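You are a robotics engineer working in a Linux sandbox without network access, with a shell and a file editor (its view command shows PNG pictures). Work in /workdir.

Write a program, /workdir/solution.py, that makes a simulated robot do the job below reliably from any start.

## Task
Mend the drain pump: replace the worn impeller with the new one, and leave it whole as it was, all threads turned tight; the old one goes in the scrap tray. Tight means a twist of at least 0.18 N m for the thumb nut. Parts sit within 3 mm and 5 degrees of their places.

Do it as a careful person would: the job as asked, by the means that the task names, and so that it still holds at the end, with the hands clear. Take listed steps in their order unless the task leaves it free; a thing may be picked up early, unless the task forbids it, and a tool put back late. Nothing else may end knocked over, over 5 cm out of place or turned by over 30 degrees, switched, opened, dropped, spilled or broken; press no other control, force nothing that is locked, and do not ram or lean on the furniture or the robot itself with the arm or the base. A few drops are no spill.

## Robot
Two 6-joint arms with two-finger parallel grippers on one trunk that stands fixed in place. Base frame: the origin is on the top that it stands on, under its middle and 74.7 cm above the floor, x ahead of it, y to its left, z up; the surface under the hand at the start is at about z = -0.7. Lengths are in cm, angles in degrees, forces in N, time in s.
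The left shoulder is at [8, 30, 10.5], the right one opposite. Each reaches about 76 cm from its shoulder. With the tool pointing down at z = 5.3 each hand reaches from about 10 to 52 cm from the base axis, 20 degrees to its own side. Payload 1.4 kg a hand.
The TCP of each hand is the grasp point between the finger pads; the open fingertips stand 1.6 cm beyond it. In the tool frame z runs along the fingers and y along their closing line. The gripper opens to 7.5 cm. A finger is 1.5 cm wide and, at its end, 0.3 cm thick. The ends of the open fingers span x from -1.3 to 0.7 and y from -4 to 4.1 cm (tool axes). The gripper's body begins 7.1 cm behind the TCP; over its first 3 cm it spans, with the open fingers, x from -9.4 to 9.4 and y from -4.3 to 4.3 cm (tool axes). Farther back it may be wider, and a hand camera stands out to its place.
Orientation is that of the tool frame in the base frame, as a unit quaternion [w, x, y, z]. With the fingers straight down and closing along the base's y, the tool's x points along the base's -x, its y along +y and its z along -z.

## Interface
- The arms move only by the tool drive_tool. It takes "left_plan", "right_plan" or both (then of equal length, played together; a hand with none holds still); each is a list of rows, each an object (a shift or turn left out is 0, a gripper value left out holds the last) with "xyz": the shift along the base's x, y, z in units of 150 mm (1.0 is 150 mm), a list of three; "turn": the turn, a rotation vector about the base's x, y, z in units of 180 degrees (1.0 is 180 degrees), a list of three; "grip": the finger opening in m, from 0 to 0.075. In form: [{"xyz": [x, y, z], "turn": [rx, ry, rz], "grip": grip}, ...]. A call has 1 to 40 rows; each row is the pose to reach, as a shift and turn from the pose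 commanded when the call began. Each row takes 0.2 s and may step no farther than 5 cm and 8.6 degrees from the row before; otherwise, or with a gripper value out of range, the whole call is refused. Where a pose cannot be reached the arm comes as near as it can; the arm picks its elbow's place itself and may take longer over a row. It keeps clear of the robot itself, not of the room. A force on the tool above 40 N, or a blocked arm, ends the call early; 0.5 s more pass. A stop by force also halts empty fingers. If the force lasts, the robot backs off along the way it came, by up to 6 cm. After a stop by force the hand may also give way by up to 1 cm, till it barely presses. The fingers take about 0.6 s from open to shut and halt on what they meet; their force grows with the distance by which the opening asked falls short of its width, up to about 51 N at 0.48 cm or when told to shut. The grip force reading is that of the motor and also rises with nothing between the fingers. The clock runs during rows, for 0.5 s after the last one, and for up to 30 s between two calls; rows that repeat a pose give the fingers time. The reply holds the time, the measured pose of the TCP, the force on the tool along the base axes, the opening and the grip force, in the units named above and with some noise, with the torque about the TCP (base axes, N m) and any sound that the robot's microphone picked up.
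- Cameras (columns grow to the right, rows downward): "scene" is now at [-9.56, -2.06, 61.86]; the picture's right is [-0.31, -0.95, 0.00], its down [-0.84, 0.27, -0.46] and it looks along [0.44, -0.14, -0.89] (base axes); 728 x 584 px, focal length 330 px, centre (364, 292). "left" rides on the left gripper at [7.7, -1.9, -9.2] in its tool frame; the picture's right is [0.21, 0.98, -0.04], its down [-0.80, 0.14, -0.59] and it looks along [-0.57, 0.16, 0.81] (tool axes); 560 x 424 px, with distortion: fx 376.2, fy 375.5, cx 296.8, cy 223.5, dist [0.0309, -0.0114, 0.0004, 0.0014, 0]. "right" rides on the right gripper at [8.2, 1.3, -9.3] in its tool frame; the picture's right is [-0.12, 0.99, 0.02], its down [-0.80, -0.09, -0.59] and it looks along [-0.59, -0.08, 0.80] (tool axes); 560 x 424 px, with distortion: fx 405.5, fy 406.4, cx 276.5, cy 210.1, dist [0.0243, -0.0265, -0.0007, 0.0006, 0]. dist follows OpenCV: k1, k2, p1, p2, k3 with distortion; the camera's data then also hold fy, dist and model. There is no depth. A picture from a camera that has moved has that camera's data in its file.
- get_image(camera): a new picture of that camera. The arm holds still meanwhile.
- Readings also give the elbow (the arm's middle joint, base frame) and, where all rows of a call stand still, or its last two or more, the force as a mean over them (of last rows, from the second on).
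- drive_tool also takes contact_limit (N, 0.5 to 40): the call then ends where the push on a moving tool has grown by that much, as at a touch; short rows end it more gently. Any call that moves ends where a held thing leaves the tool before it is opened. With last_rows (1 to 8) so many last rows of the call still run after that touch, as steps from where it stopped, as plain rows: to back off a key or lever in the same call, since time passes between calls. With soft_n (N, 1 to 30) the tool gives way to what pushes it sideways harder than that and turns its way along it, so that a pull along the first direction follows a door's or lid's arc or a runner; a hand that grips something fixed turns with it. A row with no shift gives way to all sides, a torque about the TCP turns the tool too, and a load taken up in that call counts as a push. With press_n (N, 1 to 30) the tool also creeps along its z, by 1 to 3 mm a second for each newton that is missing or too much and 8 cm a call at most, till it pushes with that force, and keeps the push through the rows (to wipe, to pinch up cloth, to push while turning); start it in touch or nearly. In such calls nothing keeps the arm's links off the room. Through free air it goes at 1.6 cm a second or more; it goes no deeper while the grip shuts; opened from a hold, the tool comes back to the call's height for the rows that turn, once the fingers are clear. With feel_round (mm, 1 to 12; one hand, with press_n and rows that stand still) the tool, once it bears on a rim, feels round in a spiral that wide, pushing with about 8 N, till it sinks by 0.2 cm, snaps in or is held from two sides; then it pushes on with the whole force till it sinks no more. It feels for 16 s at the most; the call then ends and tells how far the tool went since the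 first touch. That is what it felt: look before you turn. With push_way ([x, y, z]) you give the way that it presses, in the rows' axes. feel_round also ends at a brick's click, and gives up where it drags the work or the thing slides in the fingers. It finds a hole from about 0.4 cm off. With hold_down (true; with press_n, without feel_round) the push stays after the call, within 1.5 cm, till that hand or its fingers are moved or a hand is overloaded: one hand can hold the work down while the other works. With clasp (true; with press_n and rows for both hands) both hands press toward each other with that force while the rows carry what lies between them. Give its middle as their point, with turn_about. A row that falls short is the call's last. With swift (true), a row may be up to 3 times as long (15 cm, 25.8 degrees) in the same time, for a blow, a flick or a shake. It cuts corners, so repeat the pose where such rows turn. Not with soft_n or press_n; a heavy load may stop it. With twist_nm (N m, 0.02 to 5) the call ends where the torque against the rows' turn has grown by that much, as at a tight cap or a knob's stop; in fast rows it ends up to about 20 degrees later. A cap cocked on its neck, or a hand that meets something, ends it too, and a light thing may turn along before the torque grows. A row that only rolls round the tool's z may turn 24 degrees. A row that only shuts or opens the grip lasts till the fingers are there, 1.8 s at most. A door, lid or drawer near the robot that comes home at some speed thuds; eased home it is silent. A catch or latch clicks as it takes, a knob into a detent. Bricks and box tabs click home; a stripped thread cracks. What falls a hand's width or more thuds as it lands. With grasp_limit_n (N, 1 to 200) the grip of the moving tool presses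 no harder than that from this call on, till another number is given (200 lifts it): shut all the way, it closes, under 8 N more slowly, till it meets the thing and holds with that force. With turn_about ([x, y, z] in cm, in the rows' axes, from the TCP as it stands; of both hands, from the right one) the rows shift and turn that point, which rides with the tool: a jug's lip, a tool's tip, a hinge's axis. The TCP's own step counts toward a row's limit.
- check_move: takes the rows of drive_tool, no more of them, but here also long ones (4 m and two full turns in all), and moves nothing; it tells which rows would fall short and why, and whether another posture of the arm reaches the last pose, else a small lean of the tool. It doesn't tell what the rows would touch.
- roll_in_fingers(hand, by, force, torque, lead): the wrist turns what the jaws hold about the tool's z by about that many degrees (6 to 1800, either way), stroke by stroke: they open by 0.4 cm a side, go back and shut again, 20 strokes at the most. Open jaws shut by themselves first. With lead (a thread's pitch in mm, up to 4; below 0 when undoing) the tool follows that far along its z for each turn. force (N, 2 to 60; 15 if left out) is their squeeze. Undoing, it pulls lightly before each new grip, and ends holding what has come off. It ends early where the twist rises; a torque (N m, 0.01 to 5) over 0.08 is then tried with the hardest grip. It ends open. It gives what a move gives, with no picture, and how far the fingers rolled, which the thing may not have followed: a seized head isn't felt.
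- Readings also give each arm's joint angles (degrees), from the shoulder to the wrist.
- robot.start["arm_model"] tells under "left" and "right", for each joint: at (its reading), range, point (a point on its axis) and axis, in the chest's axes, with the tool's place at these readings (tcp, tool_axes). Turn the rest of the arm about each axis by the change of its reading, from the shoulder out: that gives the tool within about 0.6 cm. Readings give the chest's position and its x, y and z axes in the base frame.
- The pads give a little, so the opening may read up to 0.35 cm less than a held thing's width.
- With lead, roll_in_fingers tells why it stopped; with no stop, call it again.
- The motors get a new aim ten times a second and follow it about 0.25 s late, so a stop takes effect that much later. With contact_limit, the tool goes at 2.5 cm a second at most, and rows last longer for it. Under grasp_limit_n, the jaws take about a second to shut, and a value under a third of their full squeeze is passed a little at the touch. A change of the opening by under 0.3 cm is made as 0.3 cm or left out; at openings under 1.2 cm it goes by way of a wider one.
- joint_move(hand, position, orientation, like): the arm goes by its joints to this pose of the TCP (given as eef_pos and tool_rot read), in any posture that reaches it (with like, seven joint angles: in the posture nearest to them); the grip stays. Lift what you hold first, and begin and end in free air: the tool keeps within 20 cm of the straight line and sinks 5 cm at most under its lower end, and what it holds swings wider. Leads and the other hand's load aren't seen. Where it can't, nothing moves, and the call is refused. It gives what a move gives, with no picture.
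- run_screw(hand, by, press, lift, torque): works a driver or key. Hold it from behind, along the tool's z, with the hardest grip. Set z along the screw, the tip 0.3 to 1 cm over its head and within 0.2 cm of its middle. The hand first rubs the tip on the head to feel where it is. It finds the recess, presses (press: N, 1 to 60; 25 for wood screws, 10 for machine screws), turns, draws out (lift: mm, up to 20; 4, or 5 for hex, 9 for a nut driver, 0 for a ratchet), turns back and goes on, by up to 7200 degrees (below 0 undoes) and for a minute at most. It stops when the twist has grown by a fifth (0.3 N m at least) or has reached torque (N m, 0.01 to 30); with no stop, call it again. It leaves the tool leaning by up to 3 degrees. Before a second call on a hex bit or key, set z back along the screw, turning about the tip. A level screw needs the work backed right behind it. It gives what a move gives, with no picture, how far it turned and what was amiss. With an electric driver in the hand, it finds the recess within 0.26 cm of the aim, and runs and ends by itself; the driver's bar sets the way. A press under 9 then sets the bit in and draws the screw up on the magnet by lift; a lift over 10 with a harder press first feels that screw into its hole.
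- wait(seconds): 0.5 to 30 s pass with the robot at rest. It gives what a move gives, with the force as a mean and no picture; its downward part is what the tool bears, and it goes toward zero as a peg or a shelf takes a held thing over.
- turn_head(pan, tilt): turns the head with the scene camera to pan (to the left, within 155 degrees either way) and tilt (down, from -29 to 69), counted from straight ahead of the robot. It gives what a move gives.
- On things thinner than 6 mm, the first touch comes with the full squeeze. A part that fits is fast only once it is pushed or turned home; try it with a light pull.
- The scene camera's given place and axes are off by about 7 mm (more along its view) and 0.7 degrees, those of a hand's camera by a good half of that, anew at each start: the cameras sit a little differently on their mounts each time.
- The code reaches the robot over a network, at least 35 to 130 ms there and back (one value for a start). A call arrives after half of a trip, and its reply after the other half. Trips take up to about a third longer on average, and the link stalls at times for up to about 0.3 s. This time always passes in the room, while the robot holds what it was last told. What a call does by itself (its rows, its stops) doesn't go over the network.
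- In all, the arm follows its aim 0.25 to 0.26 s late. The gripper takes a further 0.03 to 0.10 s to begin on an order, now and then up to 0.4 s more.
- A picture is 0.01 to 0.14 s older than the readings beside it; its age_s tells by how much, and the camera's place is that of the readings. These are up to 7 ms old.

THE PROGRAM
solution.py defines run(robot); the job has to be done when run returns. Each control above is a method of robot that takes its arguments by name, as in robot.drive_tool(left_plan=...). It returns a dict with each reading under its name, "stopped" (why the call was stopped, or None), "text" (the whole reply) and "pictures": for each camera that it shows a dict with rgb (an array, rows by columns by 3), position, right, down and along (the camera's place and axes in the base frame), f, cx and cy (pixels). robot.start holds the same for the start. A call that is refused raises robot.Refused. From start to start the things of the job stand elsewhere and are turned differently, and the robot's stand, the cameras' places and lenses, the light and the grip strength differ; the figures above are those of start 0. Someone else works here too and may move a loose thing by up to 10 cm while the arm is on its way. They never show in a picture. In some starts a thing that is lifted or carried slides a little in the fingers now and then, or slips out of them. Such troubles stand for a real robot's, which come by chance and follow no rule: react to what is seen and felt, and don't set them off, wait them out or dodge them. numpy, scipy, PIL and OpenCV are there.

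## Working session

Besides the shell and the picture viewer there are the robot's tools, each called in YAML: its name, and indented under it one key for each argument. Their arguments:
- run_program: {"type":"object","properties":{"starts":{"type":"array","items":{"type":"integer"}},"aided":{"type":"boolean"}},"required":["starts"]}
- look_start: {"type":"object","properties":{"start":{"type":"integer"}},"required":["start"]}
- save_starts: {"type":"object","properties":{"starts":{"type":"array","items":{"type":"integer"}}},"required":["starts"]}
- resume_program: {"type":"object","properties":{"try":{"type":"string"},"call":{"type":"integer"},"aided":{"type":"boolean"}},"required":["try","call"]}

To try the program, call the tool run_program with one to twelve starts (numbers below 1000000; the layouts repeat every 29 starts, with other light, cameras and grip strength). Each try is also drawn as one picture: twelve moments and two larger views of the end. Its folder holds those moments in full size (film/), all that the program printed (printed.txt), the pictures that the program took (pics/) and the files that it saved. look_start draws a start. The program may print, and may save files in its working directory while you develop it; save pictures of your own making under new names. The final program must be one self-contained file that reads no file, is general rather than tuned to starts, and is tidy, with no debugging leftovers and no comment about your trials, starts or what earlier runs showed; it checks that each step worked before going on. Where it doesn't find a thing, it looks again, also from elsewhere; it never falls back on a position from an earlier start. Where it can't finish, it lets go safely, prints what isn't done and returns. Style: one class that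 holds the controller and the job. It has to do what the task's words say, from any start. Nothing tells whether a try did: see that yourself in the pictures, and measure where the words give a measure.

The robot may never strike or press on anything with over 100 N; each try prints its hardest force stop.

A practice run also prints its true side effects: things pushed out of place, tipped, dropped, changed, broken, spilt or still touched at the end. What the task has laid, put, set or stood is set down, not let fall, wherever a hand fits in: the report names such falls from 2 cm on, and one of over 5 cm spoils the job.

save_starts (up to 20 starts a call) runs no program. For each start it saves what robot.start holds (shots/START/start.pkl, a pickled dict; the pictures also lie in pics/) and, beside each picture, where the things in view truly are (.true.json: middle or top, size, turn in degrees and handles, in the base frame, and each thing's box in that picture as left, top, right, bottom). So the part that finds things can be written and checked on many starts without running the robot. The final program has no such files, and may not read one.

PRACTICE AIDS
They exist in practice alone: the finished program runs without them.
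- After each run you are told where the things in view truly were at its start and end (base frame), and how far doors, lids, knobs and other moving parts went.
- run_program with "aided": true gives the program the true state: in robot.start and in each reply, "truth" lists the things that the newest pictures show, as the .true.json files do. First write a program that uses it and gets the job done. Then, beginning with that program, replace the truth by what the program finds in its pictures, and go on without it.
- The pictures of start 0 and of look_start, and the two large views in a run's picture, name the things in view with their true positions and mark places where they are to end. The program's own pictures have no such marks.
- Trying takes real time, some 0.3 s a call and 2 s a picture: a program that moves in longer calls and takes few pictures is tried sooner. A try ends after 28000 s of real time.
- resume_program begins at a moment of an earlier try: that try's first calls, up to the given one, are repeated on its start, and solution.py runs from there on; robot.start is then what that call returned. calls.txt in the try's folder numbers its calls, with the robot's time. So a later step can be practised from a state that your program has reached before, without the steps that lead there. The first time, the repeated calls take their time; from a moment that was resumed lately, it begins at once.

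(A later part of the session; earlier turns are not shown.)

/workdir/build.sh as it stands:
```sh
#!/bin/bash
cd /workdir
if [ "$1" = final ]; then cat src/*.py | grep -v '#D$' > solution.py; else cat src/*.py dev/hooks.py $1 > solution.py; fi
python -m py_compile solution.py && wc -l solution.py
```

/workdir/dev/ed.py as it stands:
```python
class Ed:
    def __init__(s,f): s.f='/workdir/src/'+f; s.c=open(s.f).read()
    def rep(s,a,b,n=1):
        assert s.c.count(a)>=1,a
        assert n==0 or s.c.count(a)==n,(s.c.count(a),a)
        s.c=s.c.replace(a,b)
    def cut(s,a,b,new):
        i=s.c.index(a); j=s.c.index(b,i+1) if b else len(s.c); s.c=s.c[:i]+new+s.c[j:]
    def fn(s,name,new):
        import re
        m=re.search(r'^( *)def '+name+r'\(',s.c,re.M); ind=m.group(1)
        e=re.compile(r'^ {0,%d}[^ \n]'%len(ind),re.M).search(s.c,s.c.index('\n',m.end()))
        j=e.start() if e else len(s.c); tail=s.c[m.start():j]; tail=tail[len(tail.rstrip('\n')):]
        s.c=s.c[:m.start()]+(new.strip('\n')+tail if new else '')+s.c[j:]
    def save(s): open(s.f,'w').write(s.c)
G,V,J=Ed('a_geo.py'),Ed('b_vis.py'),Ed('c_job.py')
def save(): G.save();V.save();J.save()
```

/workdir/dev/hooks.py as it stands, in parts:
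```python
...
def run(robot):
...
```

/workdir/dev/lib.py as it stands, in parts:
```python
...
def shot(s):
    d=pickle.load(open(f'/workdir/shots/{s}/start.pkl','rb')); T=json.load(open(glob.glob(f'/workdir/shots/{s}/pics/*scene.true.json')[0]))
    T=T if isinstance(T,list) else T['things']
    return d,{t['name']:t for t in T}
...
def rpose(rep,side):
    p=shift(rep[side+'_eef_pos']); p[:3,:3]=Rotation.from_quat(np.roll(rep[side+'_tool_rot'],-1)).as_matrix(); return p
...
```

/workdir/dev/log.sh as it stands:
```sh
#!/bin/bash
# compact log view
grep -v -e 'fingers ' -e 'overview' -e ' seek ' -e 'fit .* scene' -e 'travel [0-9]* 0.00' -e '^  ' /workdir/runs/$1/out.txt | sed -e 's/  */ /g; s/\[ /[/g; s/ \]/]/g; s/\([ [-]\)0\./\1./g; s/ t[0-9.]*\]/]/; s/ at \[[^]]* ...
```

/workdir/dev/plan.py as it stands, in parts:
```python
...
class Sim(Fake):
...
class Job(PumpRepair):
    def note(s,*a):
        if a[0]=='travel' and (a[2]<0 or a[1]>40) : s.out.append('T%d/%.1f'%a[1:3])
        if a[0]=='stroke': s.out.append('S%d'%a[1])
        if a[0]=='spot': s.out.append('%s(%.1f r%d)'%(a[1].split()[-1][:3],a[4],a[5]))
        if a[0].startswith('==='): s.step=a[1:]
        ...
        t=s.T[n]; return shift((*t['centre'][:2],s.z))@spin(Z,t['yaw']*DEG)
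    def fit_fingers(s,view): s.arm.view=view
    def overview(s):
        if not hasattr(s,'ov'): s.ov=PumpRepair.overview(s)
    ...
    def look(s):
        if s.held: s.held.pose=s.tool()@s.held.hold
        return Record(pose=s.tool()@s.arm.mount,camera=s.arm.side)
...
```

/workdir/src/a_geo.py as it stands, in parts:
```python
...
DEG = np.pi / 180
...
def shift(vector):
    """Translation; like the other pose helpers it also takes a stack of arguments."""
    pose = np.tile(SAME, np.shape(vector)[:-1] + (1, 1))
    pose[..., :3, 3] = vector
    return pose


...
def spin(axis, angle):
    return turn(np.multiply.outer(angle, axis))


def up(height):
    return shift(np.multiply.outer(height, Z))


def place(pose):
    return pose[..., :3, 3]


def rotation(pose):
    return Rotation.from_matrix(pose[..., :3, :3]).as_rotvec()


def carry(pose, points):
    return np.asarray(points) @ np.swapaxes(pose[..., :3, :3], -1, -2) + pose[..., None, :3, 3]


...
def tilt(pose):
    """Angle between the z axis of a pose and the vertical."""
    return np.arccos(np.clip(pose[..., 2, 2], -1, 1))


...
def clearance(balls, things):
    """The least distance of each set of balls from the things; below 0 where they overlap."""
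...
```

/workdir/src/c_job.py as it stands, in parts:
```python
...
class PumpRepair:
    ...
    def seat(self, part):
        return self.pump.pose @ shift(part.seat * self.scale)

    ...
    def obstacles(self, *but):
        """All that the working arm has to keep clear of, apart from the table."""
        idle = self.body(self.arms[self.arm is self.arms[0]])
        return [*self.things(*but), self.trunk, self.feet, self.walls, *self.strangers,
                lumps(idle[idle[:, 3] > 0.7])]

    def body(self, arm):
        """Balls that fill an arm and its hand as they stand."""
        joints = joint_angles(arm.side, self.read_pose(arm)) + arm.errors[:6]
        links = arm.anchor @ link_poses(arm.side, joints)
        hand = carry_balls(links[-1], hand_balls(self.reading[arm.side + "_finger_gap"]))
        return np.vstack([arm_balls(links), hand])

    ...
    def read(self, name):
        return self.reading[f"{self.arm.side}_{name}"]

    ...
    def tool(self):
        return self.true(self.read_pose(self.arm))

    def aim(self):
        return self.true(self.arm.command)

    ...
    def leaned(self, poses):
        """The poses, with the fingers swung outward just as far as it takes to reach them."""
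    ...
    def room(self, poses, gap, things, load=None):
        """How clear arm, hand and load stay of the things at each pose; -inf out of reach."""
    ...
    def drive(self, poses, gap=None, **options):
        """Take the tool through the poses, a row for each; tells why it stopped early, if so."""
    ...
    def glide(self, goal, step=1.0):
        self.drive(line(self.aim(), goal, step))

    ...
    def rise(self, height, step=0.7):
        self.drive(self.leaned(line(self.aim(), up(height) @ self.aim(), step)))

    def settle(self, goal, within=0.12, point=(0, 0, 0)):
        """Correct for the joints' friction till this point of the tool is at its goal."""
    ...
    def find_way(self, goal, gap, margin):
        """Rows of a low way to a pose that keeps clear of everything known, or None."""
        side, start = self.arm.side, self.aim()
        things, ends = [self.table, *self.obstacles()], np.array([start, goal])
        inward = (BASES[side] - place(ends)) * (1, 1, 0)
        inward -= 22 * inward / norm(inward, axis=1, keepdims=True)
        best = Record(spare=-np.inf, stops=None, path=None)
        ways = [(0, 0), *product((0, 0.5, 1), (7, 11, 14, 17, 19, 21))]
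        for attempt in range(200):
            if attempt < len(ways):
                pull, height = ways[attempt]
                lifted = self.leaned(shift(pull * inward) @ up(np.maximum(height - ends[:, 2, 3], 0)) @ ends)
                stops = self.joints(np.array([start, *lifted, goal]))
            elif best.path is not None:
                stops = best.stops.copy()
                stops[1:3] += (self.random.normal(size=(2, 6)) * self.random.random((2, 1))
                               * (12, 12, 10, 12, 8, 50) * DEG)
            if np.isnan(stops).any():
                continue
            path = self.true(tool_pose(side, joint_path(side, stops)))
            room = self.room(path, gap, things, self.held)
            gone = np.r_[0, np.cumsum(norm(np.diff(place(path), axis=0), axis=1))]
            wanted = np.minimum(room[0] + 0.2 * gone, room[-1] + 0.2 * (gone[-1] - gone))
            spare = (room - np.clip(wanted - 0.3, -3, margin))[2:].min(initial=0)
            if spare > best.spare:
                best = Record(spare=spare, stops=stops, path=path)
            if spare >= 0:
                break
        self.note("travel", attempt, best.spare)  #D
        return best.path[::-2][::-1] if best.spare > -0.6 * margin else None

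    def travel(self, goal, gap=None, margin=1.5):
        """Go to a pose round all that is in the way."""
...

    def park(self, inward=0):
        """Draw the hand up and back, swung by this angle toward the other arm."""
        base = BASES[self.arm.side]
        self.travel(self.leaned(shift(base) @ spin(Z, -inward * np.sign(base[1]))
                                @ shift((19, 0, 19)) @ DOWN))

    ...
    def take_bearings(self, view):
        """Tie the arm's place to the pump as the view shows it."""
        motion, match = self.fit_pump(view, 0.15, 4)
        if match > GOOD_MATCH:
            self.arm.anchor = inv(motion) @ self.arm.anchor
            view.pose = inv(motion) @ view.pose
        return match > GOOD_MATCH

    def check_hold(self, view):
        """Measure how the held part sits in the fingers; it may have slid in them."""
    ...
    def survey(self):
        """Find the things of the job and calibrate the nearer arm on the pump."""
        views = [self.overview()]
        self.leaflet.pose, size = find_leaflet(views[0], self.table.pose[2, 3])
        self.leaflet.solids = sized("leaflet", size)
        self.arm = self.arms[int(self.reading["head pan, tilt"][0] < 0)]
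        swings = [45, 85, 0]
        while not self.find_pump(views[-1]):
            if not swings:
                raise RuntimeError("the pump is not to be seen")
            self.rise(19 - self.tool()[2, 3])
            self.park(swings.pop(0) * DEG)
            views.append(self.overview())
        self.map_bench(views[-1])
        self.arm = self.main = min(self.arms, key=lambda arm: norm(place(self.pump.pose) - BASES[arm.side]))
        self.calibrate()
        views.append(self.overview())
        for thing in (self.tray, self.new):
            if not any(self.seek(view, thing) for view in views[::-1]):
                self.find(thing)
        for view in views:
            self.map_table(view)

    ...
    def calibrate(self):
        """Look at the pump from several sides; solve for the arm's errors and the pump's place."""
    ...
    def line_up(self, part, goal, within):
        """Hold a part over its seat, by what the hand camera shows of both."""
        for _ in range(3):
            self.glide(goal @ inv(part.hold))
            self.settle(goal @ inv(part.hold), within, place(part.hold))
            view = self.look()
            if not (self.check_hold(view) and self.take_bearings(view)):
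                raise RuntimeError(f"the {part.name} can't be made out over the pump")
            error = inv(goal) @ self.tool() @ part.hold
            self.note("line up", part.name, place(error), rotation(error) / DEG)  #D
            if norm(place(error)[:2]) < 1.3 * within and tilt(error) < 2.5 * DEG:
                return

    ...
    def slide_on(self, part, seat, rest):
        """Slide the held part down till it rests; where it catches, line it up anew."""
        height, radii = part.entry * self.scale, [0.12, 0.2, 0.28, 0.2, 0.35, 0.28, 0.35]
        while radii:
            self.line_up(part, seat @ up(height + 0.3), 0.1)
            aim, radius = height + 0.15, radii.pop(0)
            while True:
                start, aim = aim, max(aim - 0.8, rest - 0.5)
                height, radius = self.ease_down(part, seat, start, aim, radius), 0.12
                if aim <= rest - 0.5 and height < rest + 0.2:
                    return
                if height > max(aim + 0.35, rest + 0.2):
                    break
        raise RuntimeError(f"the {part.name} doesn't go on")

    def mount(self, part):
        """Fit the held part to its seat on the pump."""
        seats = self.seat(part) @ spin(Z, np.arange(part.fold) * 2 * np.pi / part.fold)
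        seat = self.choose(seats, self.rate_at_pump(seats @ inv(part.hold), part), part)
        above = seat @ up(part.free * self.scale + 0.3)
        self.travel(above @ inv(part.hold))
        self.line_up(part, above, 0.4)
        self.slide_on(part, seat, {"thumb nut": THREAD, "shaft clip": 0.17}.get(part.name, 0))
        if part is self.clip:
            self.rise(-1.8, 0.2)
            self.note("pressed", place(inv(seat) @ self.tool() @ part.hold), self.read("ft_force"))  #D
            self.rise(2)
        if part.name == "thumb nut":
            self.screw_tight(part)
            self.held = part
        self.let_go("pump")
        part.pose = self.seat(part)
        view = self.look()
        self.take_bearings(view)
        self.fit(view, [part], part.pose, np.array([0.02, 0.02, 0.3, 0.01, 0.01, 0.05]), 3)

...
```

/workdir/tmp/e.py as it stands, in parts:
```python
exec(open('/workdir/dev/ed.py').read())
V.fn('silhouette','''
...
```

```bash
cd /workdir && python - <<'E'
c=open('dev/plan.py').read()
c=c.replace("    def fit_fingers(s,view): s.arm.view=view","    def fit_fingers(s,view):\n        if not hasattr(s.arm,'view'): s.arm.view=view")
open('dev/plan.py','w').write(c)
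c=open('dev/log.sh').read()
c=c.replace("-e 'fit .* scene'","-e '  fit '")
open('dev/log.sh','w').write(c)
E
export OMP_NUM_THREADS=1 OPENBLAS_NUM_THREADS=1
(timeout 560 python dev/plan.py 0 $(seq 0 14) > tmp/p1.txt 2>&1 &) ; timeout 560 python dev/plan.py 0 $(seq 15 28) > tmp/p2.txt 2>&1; sleep 15; cat tmp/p1.txt tmp/p2.txt
```

```text
0 r 532s cpu7  | S244 nut(2.3 r20) S240 nut(2.5 r38) bar(3.3 r26) hou(2.3 r17) cli(2.5 r17)
1 r 539s cpu8  | S252 nut(2.8 r32) S244 nut(2.6 r35) bar(2.5 r21) hou(2.7 r34) cli(2.3 r22)
2 r 557s cpu9 leaf1.2 trun1.7 | S252 nut(2.9 r35) S244 nut(2.6 r37) bar(3.8 r22) hou(2.3 r18) cli(2.6 r39)
3 l 543s cpu8  | S244 nut(3.6 r22) S256 nut(2.9 r30) bar(3.6 r22) hou(2.2 r30) cli(2.8 r30)
4 r 531s cpu8  | S248 nut(2.8 r30) S240 nut(2.5 r21) bar(2.5 r21) hou(2.2 r20) cli(2.2 r30)
5 r 517s cpu7  | S244 nut(2.8 r21) S248 nut(2.7 r33) bar(3.2 r33) hou(5.3 r21) cli(3.5 r37)
6 r 538s cpu7  | S248 nut(2.7 r31) S244 nut(2.7 r24) bar(2.6 r27) hou(2.0 r24) cli(2.8 r35)
7 l 515s cpu7  | S240 nut(2.3 r31) S248 nut(2.5 r32) bar(3.1 r21) hou(2.2 r17) cli(2.5 r33)
8 r 553s cpu8 leaf1.3 trun1.1 | S252 nut(3.6 r34) S244 nut(4.3 r21) bar(3.1 r32) hou(2.6 r18) cli(3.4 r37)
9 r 346s cpu13 leaf-1.9 | T80/0.0 T199/-1.3 T44/0.0 S220 nut(3.1 r34) S248 nut(3.0 r21) bar(3.2 r31) hou(2.1 r34) cli(2.7 r36) T199/-inf FAIL ('housing', 'mount') there is no clear way for the arm @['mount', 'travel']
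10 r 532s cpu7  | S252 nut(2.8 r22) S252 nut(3.2 r30) bar(2.7 r20) hou(4.4 r20) cli(2.8 r28)
11 l 509s cpu7  | S240 nut(3.3 r23) S248 nut(2.4 r31) bar(2.9 r21) hou(2.9 r19) cli(2.4 r35)
12 r 516s cpu7  | S248 nut(2.6 r23) S244 nut(3.0 r28) bar(2.3 r35) hou(1.9 r23) cli(2.6 r21)
13 r 511s cpu7  | S244 nut(3.3 r21) S240 nut(2.6 r32) bar(2.5 r30) hou(2.3 r20) cli(2.8 r35)
14 l 547s cpu8 leaf1.1 | S248 nut(5.7 r21) S252 nut(3.0 r32) bar(3.4 r21) hou(2.7 r29) cli(2.4 r33)
15 l 587s cpu8  | S248 nut(2.8 r30) S92 nut(2.8 r21) bar(3.9 r21) hou(2.7 r21) cli(2.2 r24)
16 r 319s cpu9  | S256 nut(4.0 r22) S248 nut(2.8 r27) bar(2.7 r32) hou(2.3 r33) cli(2.5 r28) T199/-inf FAIL ('housing', 'mount') there is no clear way for the arm @['mount', 'travel']
17 r 540s cpu8  | S244 nut(2.5 r21) S248 nut(4.3 r34) bar(2.7 r22) hou(2.5 r18) cli(2.1 r23)
18 l 514s cpu7  | S240 nut(2.9 r21) S252 nut(2.5 r27) bar(2.4 r35) hou(2.7 r19) cli(2.6 r34)
19 r 541s cpu8  | S244 nut(2.9 r36) S240 nut(1.7 r20) bar(2.6 r25) hou(2.4 r15) cli(2.2 r31)
20 l 536s cpu8  | S248 nut(2.5 r25) S256 nut(2.8 r24) bar(4.0 r21) hou(2.1 r25) cli(2.2 r27)
21 r 554s cpu7  | S252 nut(2.4 r21) S244 nut(3.8 r38) bar(2.5 r25) hou(2.5 r29) cli(2.5 r28)
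22 r 544s cpu9  | S232 nut(2.6 r28) S248 nut(2.8 r29) bar(2.6 r35) hou(2.6 r18) cli(2.7 r32)
23 r 533s cpu8  | S260 nut(2.5 r30) S248 nut(3.2 r34) bar(3.1 r22) hou(2.9 r19) cli(2.6 r23)
24 l 528s cpu7  | S244 nut(3.0 r21) S252 nut(2.9 r28) bar(3.0 r21) hou(2.8 r31) cli(2.5 r34)
25 r 513s cpu7  | S248 nut(3.1 r35) S240 nut(2.4 r30) bar(2.4 r26) hou(2.4 r18) cli(3.0 r34)
26 l 517s cpu7  | S240 nut(2.9 r35) S252 nut(2.5 r35) bar(3.9 r20) hou(2.5 r18) cli(2.6 r33)
27 l 538s cpu8  | S248 nut(2.4 r28) S252 nut(2.7 r33) bar(3.3 r20) hou(2.0 r33) cli(3.7 r21)
28 r 526s cpu7  | S248 nut(3.0 r38) S244 nut(2.2 r23) bar(2.5 r20) hou(2.3 r17) cli(2.0 r34)
```

```bash
cd /workdir && cat > tmp/b1.py <<'E'
import sys
sys.argv=['x']
__name__='x'
exec(open('/workdir/dev/plan.py').read())
n=9
d,T=shot(n); r=Sim(d); j=r.job=Job(r); j.T,j.out,j.step,j.moved,j.no=T,[],'',0,n
dt=r.drive_tool
cnt=[0]
def f(**k):
    r.least={}
    o=dt(**k); cnt[0]+=1
    if r.least['leaf']<1.5: print(cnt[0],j.step,r.least,place(rpose(r.r,'right')),[f.name for f in traceback.extract_stack()][2:-3])
    return o
r.drive_tool=f
try: j.run()
except RuntimeError as e: print(e)
print(d['right_eef_pos'],d['left_eef_pos'],{k:(v['centre'],v['yaw']) for k,v in T.items() if k in('clamp bar','leaflet') or 'leaf' in k})
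j.reading=d
b=j.body(j.arms[1]); print(np.c_[b,clearance(b[:,None],[j.leaflet])+.6][np.argsort(clearance(b[:,None],[j.leaflet]))[:6]])
E
python tmp/b1.py; ls shots/9/pics
```

```text
1  {'leaf': -1.9, 'trun': 9.0, 'wall': 9.0, 'idle': 9.0} [ 13.   -17.26  17.  ] ['survey', 'calibrate', 'travel']
there is no clear way for the arm
[39.77, -30.02, 12.92] [39.71, 29.61, 12.41] {'clamp bar': ([15.0, -13.8, 9.7], -96.0), 'leaflet': ([43.2, -7.2, 12.3], -114.0)}
[[ 40.79 -27.38  21.3    2.    -0.47]
 [ 44.17 -29.98  24.92   4.2   -0.36]
 [ 40.5  -25.04  18.39   1.2    0.74]
 [ 44.17 -29.96  29.52   4.5    1.46]
 [ 40.28 -25.26  16.89   0.99   1.61]
 [ 44.19 -27.4   21.3    2.     2.23]]
000_left.json
000_left.png
000_left.true.json
000_right.json
000_right.png
000_right.true.json
000_scene.json
000_scene.png
000_scene.true.json
```

```bash
cd /workdir && python - <<'E'
import cv2,glob,numpy as np
a=cv2.imread(glob.glob('shots/9/pics/*scene.png')[0]); b=cv2.imread(glob.glob('shots/9/pics/*right.png')[0])
b=cv2.resize(b,(int(560*584/424),584))
cv2.imwrite('tmp/s.png',np.hstack([a,b]))
E
```

```text
(no output)
```

View /workdir/tmp/s.png

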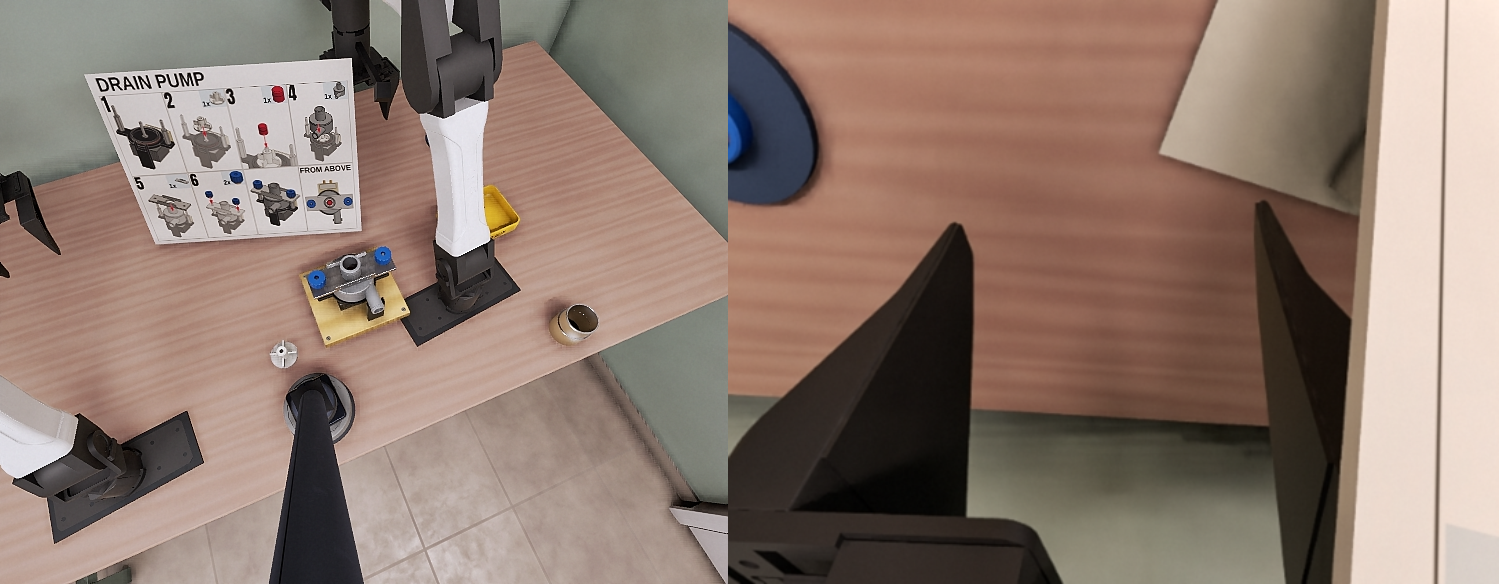

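```bash
cd /workdir && python - <<'E'
exec(open('dev/ed.py').read())
J.rep('''        best = Record(spare=-np.inf, stops=None, path=None)
''','''        best = Record(spare=[-np.inf], stops=None, path=None)
''')
J.rep('''            spare = (room - np.clip(wanted - 0.3, -3, margin))[2:].min(initial=0)
            if spare > best.spare:
                best = Record(spare=spare, stops=stops, path=path)
            if spare >= 0:
                break
        self.note("travel", attempt, best.spare)  #D
        return best.path[::-2][::-1] if best.spare > -0.6 * margin else None
''','''            wanted = np.clip(wanted - 0.3, -3, margin)
            spare = [(room - least)[2:].min(initial=0) for least in (wanted - 0.6 * abs(wanted), wanted)]
            if spare > best.spare:
                best = Record(spare=spare, stops=stops, path=path)
            if not any(spare):
                break
        self.note("travel", attempt, best.spare[-1])  #D
        return best.path[::-2][::-1] if best.spare[0] > -0.15 else None
''')
J.rep('''    def park(self, inward=0):
        """Draw the hand up and back, swung by this angle toward the other arm."""
''','''    def stand_clear(self):
        """Shift the hand sideways if it stands close to the leaflet."""
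        if self.room(self.aim()[None], 7.5, [self.leaflet])[0] < 3:
            ways = carry(spin(Z, np.arange(0, 360, 15) * DEG), np.outer(range(1, 7), X))
            poses = self.leaned(shift(ways) @ self.aim())
            self.drive(poses[self.room(poses, 7.5, self.obstacles()).sum(1).argmax()])

    def park(self, inward=0):
        """Draw the hand up and back, swung by this angle toward the other arm."""
''')
J.rep('''            self.rise(19 - self.tool()[2, 3])
            self.park(''','''            self.stand_clear()
            self.rise(19 - self.tool()[2, 3])
            self.park(''')
J.rep('''        self.calibrate()
''','''        self.stand_clear()
        self.calibrate()
''')
J.fn('line_up','''
    def sight_in(self, part):
        """Measure where the held part and the pump are, both in one picture."""
        view = self.look()
        if not (self.check_hold(view) and self.take_bearings(view)):
            raise RuntimeError(f"the {part.name} can't be made out over the pump")

    def line_up(self, part, goal):
        """Hold a part exactly over its seat."""
        for _ in range(3):
            self.glide(self.leaned(goal @ inv(part.hold), 0))
            self.settle(goal @ inv(part.hold), 0.1, place(part.hold))
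            self.sight_in(part)
            error = inv(goal) @ self.tool() @ part.hold
            self.note("line up", part.name, place(error), rotation(error) / DEG)  #D
            if norm(place(error)[:2]) < 0.13 and tilt(error) < 2.5 * DEG:
                return
'''.replace("self.leaned(goal @ inv(part.hold), 0)","goal @ inv(part.hold)"))
J.rep("self.line_up(part, seat @ up(height + 0.3), 0.1)","self.line_up(part, seat @ up(height + 0.3))")
J.rep('''        self.travel(above @ inv(part.hold))
        self.line_up(part, above, 0.4)
''','''        self.travel(self.leaned(above @ inv(part.hold)))
        self.sight_in(part)
        self.glide(self.leaned(above @ inv(part.hold)))
''')
save()
E
export OMP_NUM_THREADS=1 OPENBLAS_NUM_THREADS=1
(timeout 560 python dev/plan.py 0 9 2 8 > tmp/p1.txt 2>&1 &) ; timeout 560 python dev/plan.py 0 14 16 10 > tmp/p2.txt 2>&1; sleep 8; cat tmp/p1.txt tmp/p2.txt; bash build.sh
```

```text
9 r 568s cpu10 leaf-0.5 | T43/0.0 S220 nut(3.1 r34) S248 nut(3.0 r21) bar(3.2 r31) hou(2.1 r34) cli(3.0 r36)
2 r 555s cpu8 leaf1.2 trun1.7 | S252 nut(2.5 r36) S244 nut(2.4 r38) bar(3.6 r22) hou(2.3 r18) cli(1.9 r33)
8 r 554s cpu7 leaf1.3 trun1.1 | S252 nut(3.6 r34) S244 nut(4.3 r21) bar(3.1 r32) hou(2.6 r18) cli(3.4 r37)
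14 l 549s cpu8 leaf1.1 | S248 nut(5.7 r21) S252 nut(3.0 r32) bar(3.4 r21) hou(2.7 r29) cli(2.4 r33)
16 r 529s cpu8  | S256 nut(4.0 r22) S248 nut(2.8 r27) bar(2.7 r32) hou(2.3 r33) cli(2.5 r28)
10 r 532s cpu7  | S252 nut(2.8 r22) S252 nut(3.2 r30) bar(2.7 r20) hou(4.4 r20) cli(2.8 r28)
1440 solution.py
```

run_program:
  starts: [29,3,8,9,10,16]
  aided: true

```text
start 29: the program ran to its end; ended at 410 s after 269 calls; force stops 0; side effects: dp clip is still touched; picture: runs/019_start29/film.png
truly, at the start (base frame, cm): new impeller middle [18.8, 7.9, 0.5], turned -106.0 degrees; pump housing middle [17.3, -5.0, 8.1], turned -97.0 degrees; clamp bar middle [18.8, -5.2, 8.8], turned -97.0 degrees; thumb nut middle [19.4, -0.1, 9.6], turned 3.0 degrees; thumb nut middle [18.3, -10.2, 9.6], turned -112.0 degrees; scrap top [21.8, -32.7, -0.3], turned -82.0 degrees; scrap tray middle [21.8, -32.7, 0.8], turned -82.0 degrees; dust filter middle [35.2, -37.6, 0.2], turned -97.0 degrees; leaflet middle [44.2, -4.7, 13.6], turned -94.0 degrees; trim sleeve middle [-3.0, -38.2, 2.2], turned -97.0 degrees
truly, at the end (base frame, cm): pump housing middle [17.3, -5.0, 8.1], turned -96.0 degrees; clamp bar middle [29.5, -48.1, -0.1], turned 161.0 degrees; shaft clip middle [7.2, -19.3, 0.2], turned 26.0 degrees; thumb nut middle [7.6, 7.9, 0.2], turned -8.0 degrees; thumb nut middle [24.0, -19.2, 0.2], turned -127.0 degrees; worn impeller middle [22.0, -34.6, 0.9], turned 173.0 degrees; scrap top [21.8, -32.7, -0.3], turned -82.0 degrees; dust filter middle [35.2, -37.6, 0.2], turned -97.0 degrees; scrap tray middle [21.8, -32.7, 0.8], turned -82.0 degrees; trim sleeve middle [-3.0, -38.2, 2.2], turned -97.0 degrees; leaflet middle [44.2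, -4.7, 13.6], turned -94.0 degrees
CRASH ~~~~^^^^^^^^^^^^^^^^^^^^^^^^^^^^^^^^^^^^^
  File "solution.py", line 769, in travel
    self.drive(way, gap)
    ~~~~~~~~~~^^^^^^^^^^
  File "solution.py", line 703, in drive
    raise RuntimeError(f"the {part.name} slipped out of the fingers")
RuntimeError: the clamp bar slipped out of the fingers

start 3: the program ran to its end; ended at 285 s after 142 calls; force stops 0; side effects: none; picture: runs/019_start3/film.png
truly, at the start (base frame, cm): new impeller middle [22.5, 37.2, 0.5], turned -124.0 degrees; pump housing middle [17.4, 14.7, 8.4], turned -88.0 degrees; clamp bar middle [19.0, 14.7, 9.2], turned -88.0 degrees; thumb nut middle [18.8, 20.1, 10.0], turned 112.0 degrees; thumb nut middle [19.2, 9.4, 10.0], turned 8.0 degrees; scrap top [25.6, -10.6, -0.3], turned -83.0 degrees; dust filter middle [38.7, -20.1, 0.1], turned -33.0 degrees; leaflet middle [48.6, 17.3, 13.4], turned -88.0 degrees; scrap tray middle [25.6, -10.6, 0.8], turned -83.0 degrees; trim sleeve middle [7.5, -13.4, 2.2], turned -78.0 degrees
truly, at the end (base frame, cm): new impeller middle [22.5, 37.2, 0.5], turned -124.0 degrees; pump housing middle [3.9, 12.1, 2.5], turned -123.0 degrees; clamp bar middle [22.5, 48.3, 0.0], turned 19.0 degrees; thumb nut middle [13.4, 2.0, 0.3], turned -4.0 degrees; scrap top [25.6, -10.6, -0.3], turned -83.0 degrees; dust filter middle [38.7, -20.1, 0.1], turned -33.0 degrees; trim sleeve middle [7.5, -13.4, 2.2], turned -78.0 degrees; scrap tray middle [25.6, -10.6, 0.8], turned -83.0 degrees; leaflet middle [48.6, 17.3, 13.4], turned -88.0 degrees
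CRASH ^^^^
  File "solution.py", line 709, in glide
    self.drive(line(self.aim(), goal, step))
    ~~~~~~~~~~^^^^^^^^^^^^^^^^^^^^^^^^^^^^^^
  File "solution.py", line 703, in drive
    raise RuntimeError(f"the {part.name} slipped out of the fingers")
RuntimeError: the housing slipped out of the fingers

start 8: the program ran to its end; ended at 46 s after 28 calls; force stops 0; side effects: dp housing is still touched; picture: runs/019_start8/film.png
truly, at the start (base frame, cm): new impeller middle [8.7, 0.0, 0.3], turned -6.0 degrees; pump housing middle [16.6, -14.8, 8.2], turned -89.0 degrees; clamp bar middle [18.2, -14.7, 9.0], turned -89.0 degrees; thumb nut middle [18.2, -9.4, 9.8], turned -6.0 degrees; thumb nut middle [18.3, -20.1, 9.8], turned 32.0 degrees; scrap top [25.1, -41.6, -0.5], turned -103.0 degrees; scrap tray middle [25.1, -41.6, 0.6], turned -103.0 degrees; dust filter middle [43.1, -49.6, 0.0], turned -22.0 degrees; leaflet middle [38.1, -9.4, 13.3], turned -88.0 degrees; trim sleeve middle [-1.5, -49.7, 2.0], turned -119.0 degrees
truly, at the end (base frame, cm): new impeller middle [8.7, 0.0, 0.3], turned -6.0 degrees; pump housing middle [16.7, -14.8, 8.2], turned -89.0 degrees; clamp bar middle [18.3, -14.8, 9.0], turned -89.0 degrees; shaft clip middle [18.2, -14.7, 8.4], turned -89.0 degrees; thumb nut middle [18.2, -9.4, 9.8], turned -6.0 degrees; thumb nut middle [18.3, -20.1, 9.8], turned 32.0 degrees; worn impeller middle [18.2, -14.7, 6.4], turned -89.0 degrees; scrap top [25.1, -41.6, -0.5], turned -103.0 degrees; leaflet middle [38.1, -9.4, 13.3], turned -88.0 degrees; scrap tray middle [25.1, -41.6, 0.6], turned -103.0 degrees; trim sleeve middle [-1.5, -49.7, 2.0], turned -119.0 degrees; dust filter middle [43.1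, -49.6, 0.0], turned -22.0 degrees
CRASH .unscrew(part)
    ~~~~~~~~~~~~^^^^^^
  File "solution.py", line 1224, in unscrew
    self.close_on(nut)
    ~~~~~~~~~~~~~^^^^^
  File "solution.py", line 1177, in close_on
    raise RuntimeError(f"the fingers didn't close on the {part.name}")
RuntimeError: the fingers didn't close on the thumb nut

start 9: the program ran to its end; ended at 47 s after 28 calls; force stops 0; side effects: none; picture: runs/019_start9/film.png
truly, at the start (base frame, cm): new impeller middle [11.1, 1.5, 0.9], turned 67.0 degrees; pump housing middle [13.4, -13.6, 8.9], turned -96.0 degrees; clamp bar middle [15.0, -13.8, 9.7], turned -96.0 degrees; thumb nut middle [15.7, -8.4, 10.6], turned -129.0 degrees; thumb nut middle [14.4, -19.2, 10.6], turned -147.0 degrees; dust filter middle [39.2, -49.8, 0.5], turned -65.0 degrees; leaflet middle [43.2, -7.2, 12.3], turned -114.0 degrees; scrap tray middle [17.7, -42.2, 1.2], turned -93.0 degrees
truly, at the end (base frame, cm): new impeller middle [11.1, 1.5, 0.9], turned 67.0 degrees; pump housing middle [13.4, -13.6, 8.9], turned -96.0 degrees; clamp bar middle [15.0, -13.8, 9.7], turned -96.0 degrees; thumb nut middle [15.7, -8.4, 10.6], turned -129.0 degrees; leaflet middle [43.2, -7.2, 12.3], turned -114.0 degrees; trim sleeve middle [-8.1, -42.9, 2.6], turned -66.0 degrees; scrap tray middle [17.7, -42.2, 1.2], turned -93.0 degrees
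CRASH ution.py", line 1389, in run
    self.survey()
    ~~~~~~~~~~~^^
  File "solution.py", line 1028, in survey
    self.find(thing)
    ~~~~~~~~~^^^^^^^
  File "solution.py", line 1003, in find
    raise RuntimeError(f"the {thing.name} is not to be seen")
RuntimeError: the scrap tray is not to be seen

start 10: the program ran to its end; ended at 620 s after 377 calls; force stops 0; side effects: none; picture: runs/019_start10/film.png
truly, at the start (base frame, cm): new impeller middle [30.7, -15.9, 0.8], turned -102.0 degrees; pump housing middle [21.4, -34.2, 8.4], turned -84.0 degrees; clamp bar middle [22.9, -34.1, 9.1], turned -84.0 degrees; thumb nut middle [22.4, -29.0, 9.9], turned -84.0 degrees; thumb nut middle [23.5, -39.1, 9.9], turned -152.0 degrees; scrap top [31.5, -58.4, 0.0], turned -90.0 degrees; trim sleeve middle [10.6, -64.3, 2.5], turned -101.0 degrees; scrap tray middle [31.5, -58.4, 1.1], turned -90.0 degrees; dust filter middle [54.8, -66.5, 0.5], turned -57.0 degrees
truly, at the end (base frame, cm): pump housing middle [21.4, -34.2, 8.4], turned -84.0 degrees; clamp bar middle [22.8, -34.0, 9.1], turned -84.0 degrees; thumb nut middle [22.4, -29.0, 9.9], turned 4.0 degrees; thumb nut middle [23.5, -39.1, 9.9], turned -2.0 degrees; worn impeller middle [31.6, -56.3, 1.2], turned -106.0 degrees; scrap top [31.5, -58.4, 0.0], turned -90.0 degrees; leaflet middle [51.4, -26.8, 13.4], turned -72.0 degrees; scrap tray middle [31.5, -58.4, 1.1], turned -90.0 degrees; trim sleeve middle [10.6, -64.3, 2.5], turned -101.0 degrees

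start 16: the program ran to its end; ended at 697 s after 384 calls; force stops 0; side effects: none; picture: runs/019_start16/film.png
truly, at the start (base frame, cm): new impeller middle [25.7, -35.9, 0.9], turned -29.0 degrees; pump housing middle [18.7, -21.9, 8.9], turned -84.0 degrees; clamp bar middle [20.4, -21.8, 9.7], turned -84.0 degrees; thumb nut middle [19.8, -16.3, 10.5], turned -84.0 degrees; thumb nut middle [20.9, -27.2, 10.5], turned -84.0 degrees; leaflet middle [49.4, -20.5, 13.0], turned -88.0 degrees; scrap tray middle [29.2, -48.7, 1.1], turned -71.0 degrees; dust filter middle [50.6, -49.0, 0.5], turned -88.0 degrees; trim sleeve middle [5.8, -56.0, 2.5], turned -39.0 degrees
truly, at the end (base frame, cm): pump housing middle [18.7, -22.0, 8.9], turned -84.0 degrees; clamp bar middle [20.3, -21.9, 9.7], turned -84.0 degrees; shaft clip middle [11.9, -18.6, 0.4], turned 52.0 degrees; thumb nut middle [19.8, -16.3, 10.5], turned -41.0 degrees; thumb nut middle [20.9, -27.2, 10.5], turned -47.0 degrees; worn impeller middle [29.7, -50.9, 1.3], turned -131.0 degrees; scrap top [29.2, -48.7, 0.0], turned -71.0 degrees; scrap tray middle [29.2, -48.7, 1.1], turned -71.0 degrees; leaflet middle [49.4, -20.5, 13.0], turned -88.0 degrees; trim sleeve middle [5.8, -56.0, 2.5], turned -39.0 degrees; dust filter middle [50.6, -49.0, 0.5], turned -88.0 degrees
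```

```bash
cd /workdir && bash dev/log.sh 019_start10 150 | sed -n '/STEP new imp/,$p'
```

```text
[177] === STEP new impeller mount
[179] follow new impeller .80 [-.31 .09 .18] err [.13 .24 .35] yaw 75.0/-102.0 tilt .4/0
[182] follow new impeller .78 [.02 -. -.13] err [.15 .24 .22] yaw 75.0/-102.0 tilt .2/0
[185] hold new impeller .71 .76 [-.1 -.06 3.32] [-1.43 .81] err [.15 .19 .24] yaw 76.2/-102.0 tilt 1.7/0
[187] hold new impeller .62 .68 [-.07 -.05 3.33] [-1.72 .68] err [.26 -.22 .02] yaw 6.2/-172.0 tilt .7/1
[190] hold new impeller .65 .74 [.04 -.01 3.09] [.82 .06] err [.21 -.18 .19] yaw 5.5/-172.0 tilt 2.3/1
[190] line up new impeller [-.13 .14 .14] [.29 -1.91 -.29]
[193] hold new impeller .72 .72 [.02 -.01 3.09] [1.07 .17] err [.1 -.18 .29] yaw 6.0/-172.0 tilt .4/1
[193] line up new impeller [.2 -.04 .02] [.19 -.77 -.3]
[196] hold new impeller .72 .72 [.02 -.01 3.09] [1.13 .2] err [.24 -.17 .25] yaw 5.8/-172.0 tilt .1/1
[196] line up new impeller [.04 -.07 -.1] [.16 -.1 -.24]
[197] ease new impeller 2.44 .12 [.01 .05 2.46] [.2, .1, .5]
[198] ease new impeller 1.64 .12 [-. .01 1.58] [-.3, .5, -.1]
[199] ease new impeller .84 .12 [-.01 -.02 .74] [.6, .3, -.6]
[200] ease new impeller .04 .12 [.03 .02 .06] [.0, -.3, 2.3]
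[201] ease new impeller -.50 .12 [.03 .02 .03] [.8, 1.1, 6.7]
[204] === STEP shaft clip mount
[206] follow shaft clip .84 [.08 .11 .01] err [.34 -.11 .04] yaw -100.6/-101.0 tilt .1/0
[213] follow shaft clip .81 [-.11 -.26 -.03] err [.23 -.37 .] yaw -100.6/-101.0 tilt .0/0
[216] hold shaft clip .71 .88 [-.29 -.06 2.02] [2.32 1.51] err [.32 -.34 -.07] yaw -99.4/-100.0 tilt 2.8/2
[218] hold shaft clip .94 .94 [-.28 -.08 2.02] [1.99 1.71] err [.33 -.35 -.18] yaw -83.7/-85.0 tilt .5/2
[221] hold shaft clip .89 .93 [-.29 -.1 2.02] [2.21 1.86] err [.51 -.46 -.3] yaw -83.8/-85.0 tilt .5/2
[221] line up shaft clip [-.05 -.02 .07] [-.23 -.51 .35]
[222] ease shaft clip .07 .12 [-.01 -.05 .4] [1.3, .4, 4.1]
[223] ease shaft clip -.33 .12 [-.01 -.04 .37] [1.5, -1.4, 8.4]
[226] hold shaft clip .94 .97 [-.29 -.1 2.03] [2.16 1.68] err [.51 -.32 -.25] yaw -84.3/-85.0 tilt .1/2
[226] line up shaft clip [.06 .05 -.15] [.25 .03 -.33]
[227] ease shaft clip -.28 .20 [.03 .04 .37] [.3, -1.0, 7.0]
[228] ease shaft clip -.33 .12 [.07 .03 .36] [-.6, -.7, 7.5]
[229] pressed [.08 -.04 .18] [-1.1, -.7, 24.0]
[233] === STEP housing mount
[235] follow housing .86 [.13 -.01 -.05] err [.31 -.18 .17] yaw -39.9/-40.0 tilt .3/0
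[238] follow housing .79 [. .08 -.01] err [.31 -.1 .16] yaw -39.9/-40.0 tilt .4/0
[241] hold housing .76 .78 [-.16 -.05 5.61] [-.42 .27] err [.23 -.08 .14] yaw -39.8/-40.0 tilt .5/0
[243] hold housing .80 .80 [-.15 -.05 5.59] [-.41 .33] err [.31 -.24 .05] yaw -83.8/-84.0 tilt .6/1
[250] hold housing .82 .83 [-.15 -.05 5.58] [-.3 .27] err [.19 -.12 .18] yaw -84.3/-84.0 tilt .2/0
[250] line up housing [.1 .18 .03] [.25 -.26 -.46]
[253] hold housing .82 .83 [-.14 -.04 5.57] [-.39 .19] err [.22 -.26 .07] yaw -84.1/-84.0 tilt .2/0
[253] line up housing [.03 -.04 -.17] [-.14 .04 -.09]
[254] ease housing .54 .12 [-.04 -.05 .47] [-.6, -1.3, .2]
[255] ease housing -.26 .12 [.01 .03 -.09] [.3, .5, 2.9]
[256] ease housing -.50 .12 [.02 .03 -.11] [.4, .8, 5.2]
[259] === STEP clamp bar mount
[261] follow clamp bar .92 [.02 .09 -.06] err [.04 .11 .35] yaw 59.8/60.0 tilt .3/0
[264] follow clamp bar .85 [-.06 -. .03] err [-.02 .11 .38] yaw 59.8/60.0 tilt .3/0
[267] hold clamp bar .89 .89 [-.12 -.03 1.78] [.15 .48] err [.08 -.06 .43] yaw 59.8/60.0 tilt .4/0
[269] hold clamp bar .80 .83 [-.12 -.01 1.75] [-.18 .5] err [.23 -.22 .26] yaw -83.9/-84.0 tilt .4/0
[276] hold clamp bar .80 .81 [-.11 -. 1.73] [-.33 .23] err [.19 -.23 .35] yaw -84.1/-84.0 tilt .5/0
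[276] line up clamp bar [.08 .15 .05] [.08 .52 -.1]
[280] hold clamp bar .82 .83 [-.09 .01 1.7] [-.38 -.07] err [.28 -.09 .27] yaw -84.1/-84.0 tilt .2/1
[280] line up clamp bar [.08 -.02 .04] [-.19 -.22 -.22]
[281] ease clamp bar 2.25 .12 [-.05 -. 2.29] [2.1, -1.8, 2.1]
[282] ease clamp bar 1.45 .12 [.04 .07 1.18] [-.1, -.5, -.6]
[283] ease clamp bar .65 .12 [-.07 -.01 .45] [1.1, -.5, -.2]
[284] ease clamp bar -.15 .12 [.04 .02 .13] [1.5, -.6, 5.0]
[285] ease clamp bar -.50 .12 [-.06 .03 .14] [-1.1, -1.1, 7.3]
[288] === STEP thumb nut mount
[290] follow thumb nut .82 [-.08 -.03 -.06] err [.12 -.41 .02] yaw -59.5/38.0 tilt .0/0
[293] follow thumb nut .78 [-.02 -.01 .02] err [.1 -.42 .04] yaw -59.6/38.0 tilt .0/0
[296] hold thumb nut .88 .89 [-.18 -.03 2.08] [-.91 -.2] err [.19 -.3 .08] yaw -59.8/39.0 tilt 1.5/0
[298] hold thumb nut .87 .87 [-.17 -.02 2.08] [-1.27 -.36] err [.35 -.18 .15] yaw -9.2/90.0 tilt .6/1
[301] hold thumb nut .86 .87 [-.17 -.02 2.08] [-1.32 -.45] err [.41 -.26 .09] yaw -9.5/91.0 tilt .3/1
[301] line up thumb nut [-.03 -.02 -.16] [-.12 .31 -.54]
[302] ease thumb nut .91 .12 [.08 -.09 .75] [.4, .3, .2]
[303] ease thumb nut .15 .12 [.13 -.02 .35] [1.6, -1.2, 3.6]
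[306] run .70 None [-.29, -.1, .05] [.2, 2.4, .1] 2.28
[309] run 1.40 None [-.08, -.1, .03] [-.7, 2.6, -.5] 2.28
[312] run 2.10 None [-.09, -.23, .05] [1.7, 1.1, .8] 2.31
[315] run 2.80 None [-.47, -.45, .06] [-1.5, 3.1, -.2] 2.28
[318] run 3.50 None [.08, -.51, .08] [-2.2, -1.4, -1.5] 2.28
[321] run 4.20 None [-.4, -.4, .04] [-.3, 2.1, -1.9] 2.31
[324] run 4.90 None [-.34, -.4, -.01] [-1.2, 2.1, -.1] 2.28
[327] !! drive_tool ['stopped in row 19 (right hand): the torque grew by the amount asked; the commanded pose is now the measured one']
[327] run 5.60 stopped in row 19 (right hand): the torque grew by the amount asked; the commanded pose is now the measured one [-.27, -.09, -.02] [.2,
[330] === STEP thumb nut mount
[332] follow thumb nut .76 [-.1 -.03 -.02] err [.18 -.32 .02] yaw -38.9/-13.0 tilt .0/0
[336] follow thumb nut .74 [-.03 -.07 .01] err [.15 -.39 .03] yaw -38.9/-13.0 tilt .2/0
[339] hold thumb nut .91 .91 [-.23 -.02 1.89] [-1.34 -.53] err [.15 -.36 .05] yaw -40.0/-12.0 tilt 1.9/0
[341] hold thumb nut .88 .87 [-.22 -.03 1.89] [-1.53 -.21] err [.38 -.18 .14] yaw 21.5/49.0 tilt .6/1
[347] hold thumb nut .89 .88 [-.21 -.04 1.88] [-1.62 -.02] err [.27 -.32 .04] yaw 21.8/49.0 tilt .2/1
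[347] line up thumb nut [.09 .02 -.02] [-.05 .27 .66]
[348] ease thumb nut .91 .12 [-.02 -.03 .9] [.6, -1.0, .5]
[349] ease thumb nut .15 .12 [.02 -.1 .33] [2.3, .1, 4.3]
[352] run .69 None [-.03, .1, .06] [1.3, -.8, -.1] 2.28
[355] run 1.38 None [.01, .04, .05] [.5, -.9, .8] 2.31
[358] run 2.07 None [.14, .13, .03] [1.3, -2.6, .6] 2.31
[361] run 2.76 None [.0, .23, .02] [2.1, .7, 2.6] 2.28
[364] run 3.44 None [.07, .08, .0] [1.2, -1.3, .0] 2.28
[367] run 4.13 None [.11, .29, .08] [2.7, -1.3, .1] 2.31
[370] run 4.82 None [-.12, .11, .09] [2.1, 1.0, -.6] 2.31
[373] !! drive_tool ['stopped in row 18 (right hand): the torque grew by the amount asked; the commanded pose is now the measured one']
[373] run 5.51 stopped in row 18 (right hand): the torque grew by the amount asked; the commanded pose is now the measured one [-.19, .06, -.14] [.8, 
[377] end clamp bar err [.38 -.26 .16] yaw -84.0/-84.0 tilt .0/0
[377] end scrap tray err [.15 -.27 .3] yaw 90.4/-90.0 tilt .1/0
[377] end new impeller err [.28 -.16 .16] yaw -84.0/-172.0 tilt .0/0
[377] end leaflet err [.61 -.52 -.03] yaw -72.3/-72.0 tilt .0/0
[377] cpu 11.22
```

```bash
cd /workdir && for s in 16 29; do echo == $s; bash dev/log.sh 019_start$s 150 | sed -n '/STEP shaft clip mount/,/STEP housing mount/p'; done; bash dev/log.sh 019_start29 150 | sed -n '/STEP clamp bar mount/,/Traceback/p'; echo == 3;  bash dev/log.sh 019_start3 150 | sed -n '/STEP clamp bar/,/Traceback/p'; echo == 8; bash dev/log.sh 019_start8 150 | sed -n '1,/Traceback/p'; grep -e seek -e 'fit scrap' runs/019_start9/out.txt | head -12 | cut -c1-150
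```

```text
== 16
[209] === STEP shaft clip mount
[211] follow shaft clip .80 [-.01 -.01 .06] err [.22 .13 .08] yaw -39.9/-40.0 tilt .1/0
[215] follow shaft clip .71 [.04 .08 .01] err [.26 .21 .09] yaw -39.9/-40.0 tilt .0/0
[218] hold shaft clip .68 .91 [-.48 -.06 2.05] [1.41 1.02] err [.42 .32 -.09] yaw -39.1/-40.0 tilt 1.3/1
[220] hold shaft clip .95 .95 [-.47 -.06 2.06] [1.49 .86] err [.43 .09 -.27] yaw -85.4/-86.0 tilt .1/2
[224] hold shaft clip .98 .99 [-.48 -.07 2.06] [1.73 .91] err [.81 -.08 -.31] yaw -85.3/-86.0 tilt .5/2
[224] line up shaft clip [.02 .04 .03] [.23 .08 -.25]
[225] ease shaft clip .12 .12 [.01 -.11 .33] [.1, -.5, 3.0]
[226] ease shaft clip -.33 .12 [.03 -.11 .3] [.4, .2, 7.4]
[227] pressed [.03 -.16 .11] [.7, -.6, 24.7]
[231] === STEP housing mount
== 29
[211] === STEP shaft clip mount
[213] follow shaft clip .73 [-.02 .08 .03] err [.2 .26 .17] yaw -139.7/-141.0 tilt .0/0
[217] follow shaft clip .67 [-.01 .02 -.07] err [.18 .28 .1] yaw -139.7/-141.0 tilt .0/0
[220] hold shaft clip .63 .95 [-.45 -.05 2.09] [2.04 .97] err [.5 .22 -.23] yaw -138.8/-141.0 tilt 1.9/0
[222] hold shaft clip .94 .95 [-.43 -.07 2.1] [1.53 1.2] err [.22 .53 -.18] yaw -96.3/-99.0 tilt 1.0/2
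[225] hold shaft clip .96 .97 [-.44 -.07 2.09] [1.74 1.03] err [.31 .57 -.16] yaw -96.5/-99.0 tilt .3/2
[225] line up shaft clip [.03 .05 -.16] [-.09 -.22 -.32]
[226] ease shaft clip .07 .12 [.06 .08 .29] [1.1, .4, 2.4]
[227] ease shaft clip -.33 .12 [.04 .07 .26] [-.3, -.8, 5.2]
[228] pressed [.02 .01 .2] [1.4, 1.2, 17.4]
[232] === STEP housing mount
[259] === STEP clamp bar mount
[261] follow clamp bar .64 [-.04 -.07 .03] err [.26 .26 .48] yaw 160.3/160.0 tilt .2/0
[265] follow clamp bar .63 [.04 -.1 -.04] err [.29 .16 .44] yaw 160.4/160.0 tilt .1/0
[268] hold clamp bar .08 .15 [-.27 -. 1.95] [-.04 -.07] err [.39 .51 3.77] yaw 160.3/161.0 tilt .8/0
[269] !! drive_tool ['stopped in row 1 (right hand): the held thing the tool; the commanded pose is now the measured one']
Traceback (most recent call last):
== 3
[116] === STEP clamp bar lay_down
[123] hold clamp bar .79 .79 [-.13 .03 1.98] [-.15 -.79] err [.27 -.17 .25] yaw -87.9/-88.0 tilt .7/0
[124] spot clamp bar 779 [22.5 48.5] 5.70 24.79
[126] hold clamp bar .75 .76 [-.11 .01 1.99] [.15 -.78] err [.21 .27 .43] yaw 19.4/19.0 tilt .8/1
[128] down clamp bar [22.63 48.63 -.25] -.43
[131] follow clamp bar .74 [-.08 -.19 .23] err [.05 .14 .63] yaw 19.5/19.0 tilt .1/0
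[131] === STEP housing lay_down
[138] hold housing .75 .76 [-.19 -.01 5.75] [.25 .11] err [.28 -.16 .17] yaw -88.4/-88.0 tilt .2/0
[139] spot housing 1186 [6. 11.] 2.27 19.00
[141] hold housing .25 .26 [-.19 -.01 5.75] [.25 .11] err [.74 -.25 3.37] yaw -119.9/-120.0 tilt .4/2
[142] !! drive_tool ['stopped in row 1 (left hand): the held thing the tool; the commanded pose is now the measured one']
Traceback (most recent call last):
== 8
[4] solve [-.02 .82 .22 -2.49 .65 -.76] [-.45 -.02 -.] [.04 -1.43] 1.03 rms [.04 .12]
[6] solve [-.28 .92 .19 -2.62 1.03 .04] [-.48 -.08 .01] [-.08 -1.71] 1.03 rms [.21 .6]
[8] solve [-.34 .67 .12 -2.61 1.2 .2] [-.53 -.1 .] [-.18 -1.38] 1.03 rms [.17 .82]
[10] solve [-.25 .4 .13 -2.4 1.23 -.08] [-.35 -.07 -.03] [-.18 -1.31] 1.03 rms [.54 .95]
[12] solve [-.18 .52 .14 -2.51 1.09 -.3] [-.44 -.09 -.02] [-.23 -1.42] 1.03 rms [.71 1.12]
[14] solve [-.19 .56 .11 -2.56 1.05 -.28] [-.48 -.1 -.01] [-.23 -1.39] 1.03 rms [.71 1.02]
[15] !! drive_tool ["right hand out of reach, approached as far as the arm can: row 13 (row 13: the arm would meet the robot's body; short by .8 cm an
[16] solve [-.19 .55 .08 -2.53 1.06 -.35] [-.47 -.1 -.01] [-.25 -1.35] 1.03 rms [.69 .98]
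[20] !! drive_tool ['right hand out of reach, approached as far as the arm can: row 7 (row 7: joint 4 at its end (1 is at the shoulder); short by 1.2 
[21] === STEP thumb nut lay_down
[25] stroke 252
[26] !! drive_tool ['right hand out of reach, approached as far as the arm can: row 8 (row 8: joint 6 at its end (1 is at the shoulder); short by .1 c
Traceback (most recent call last):
```

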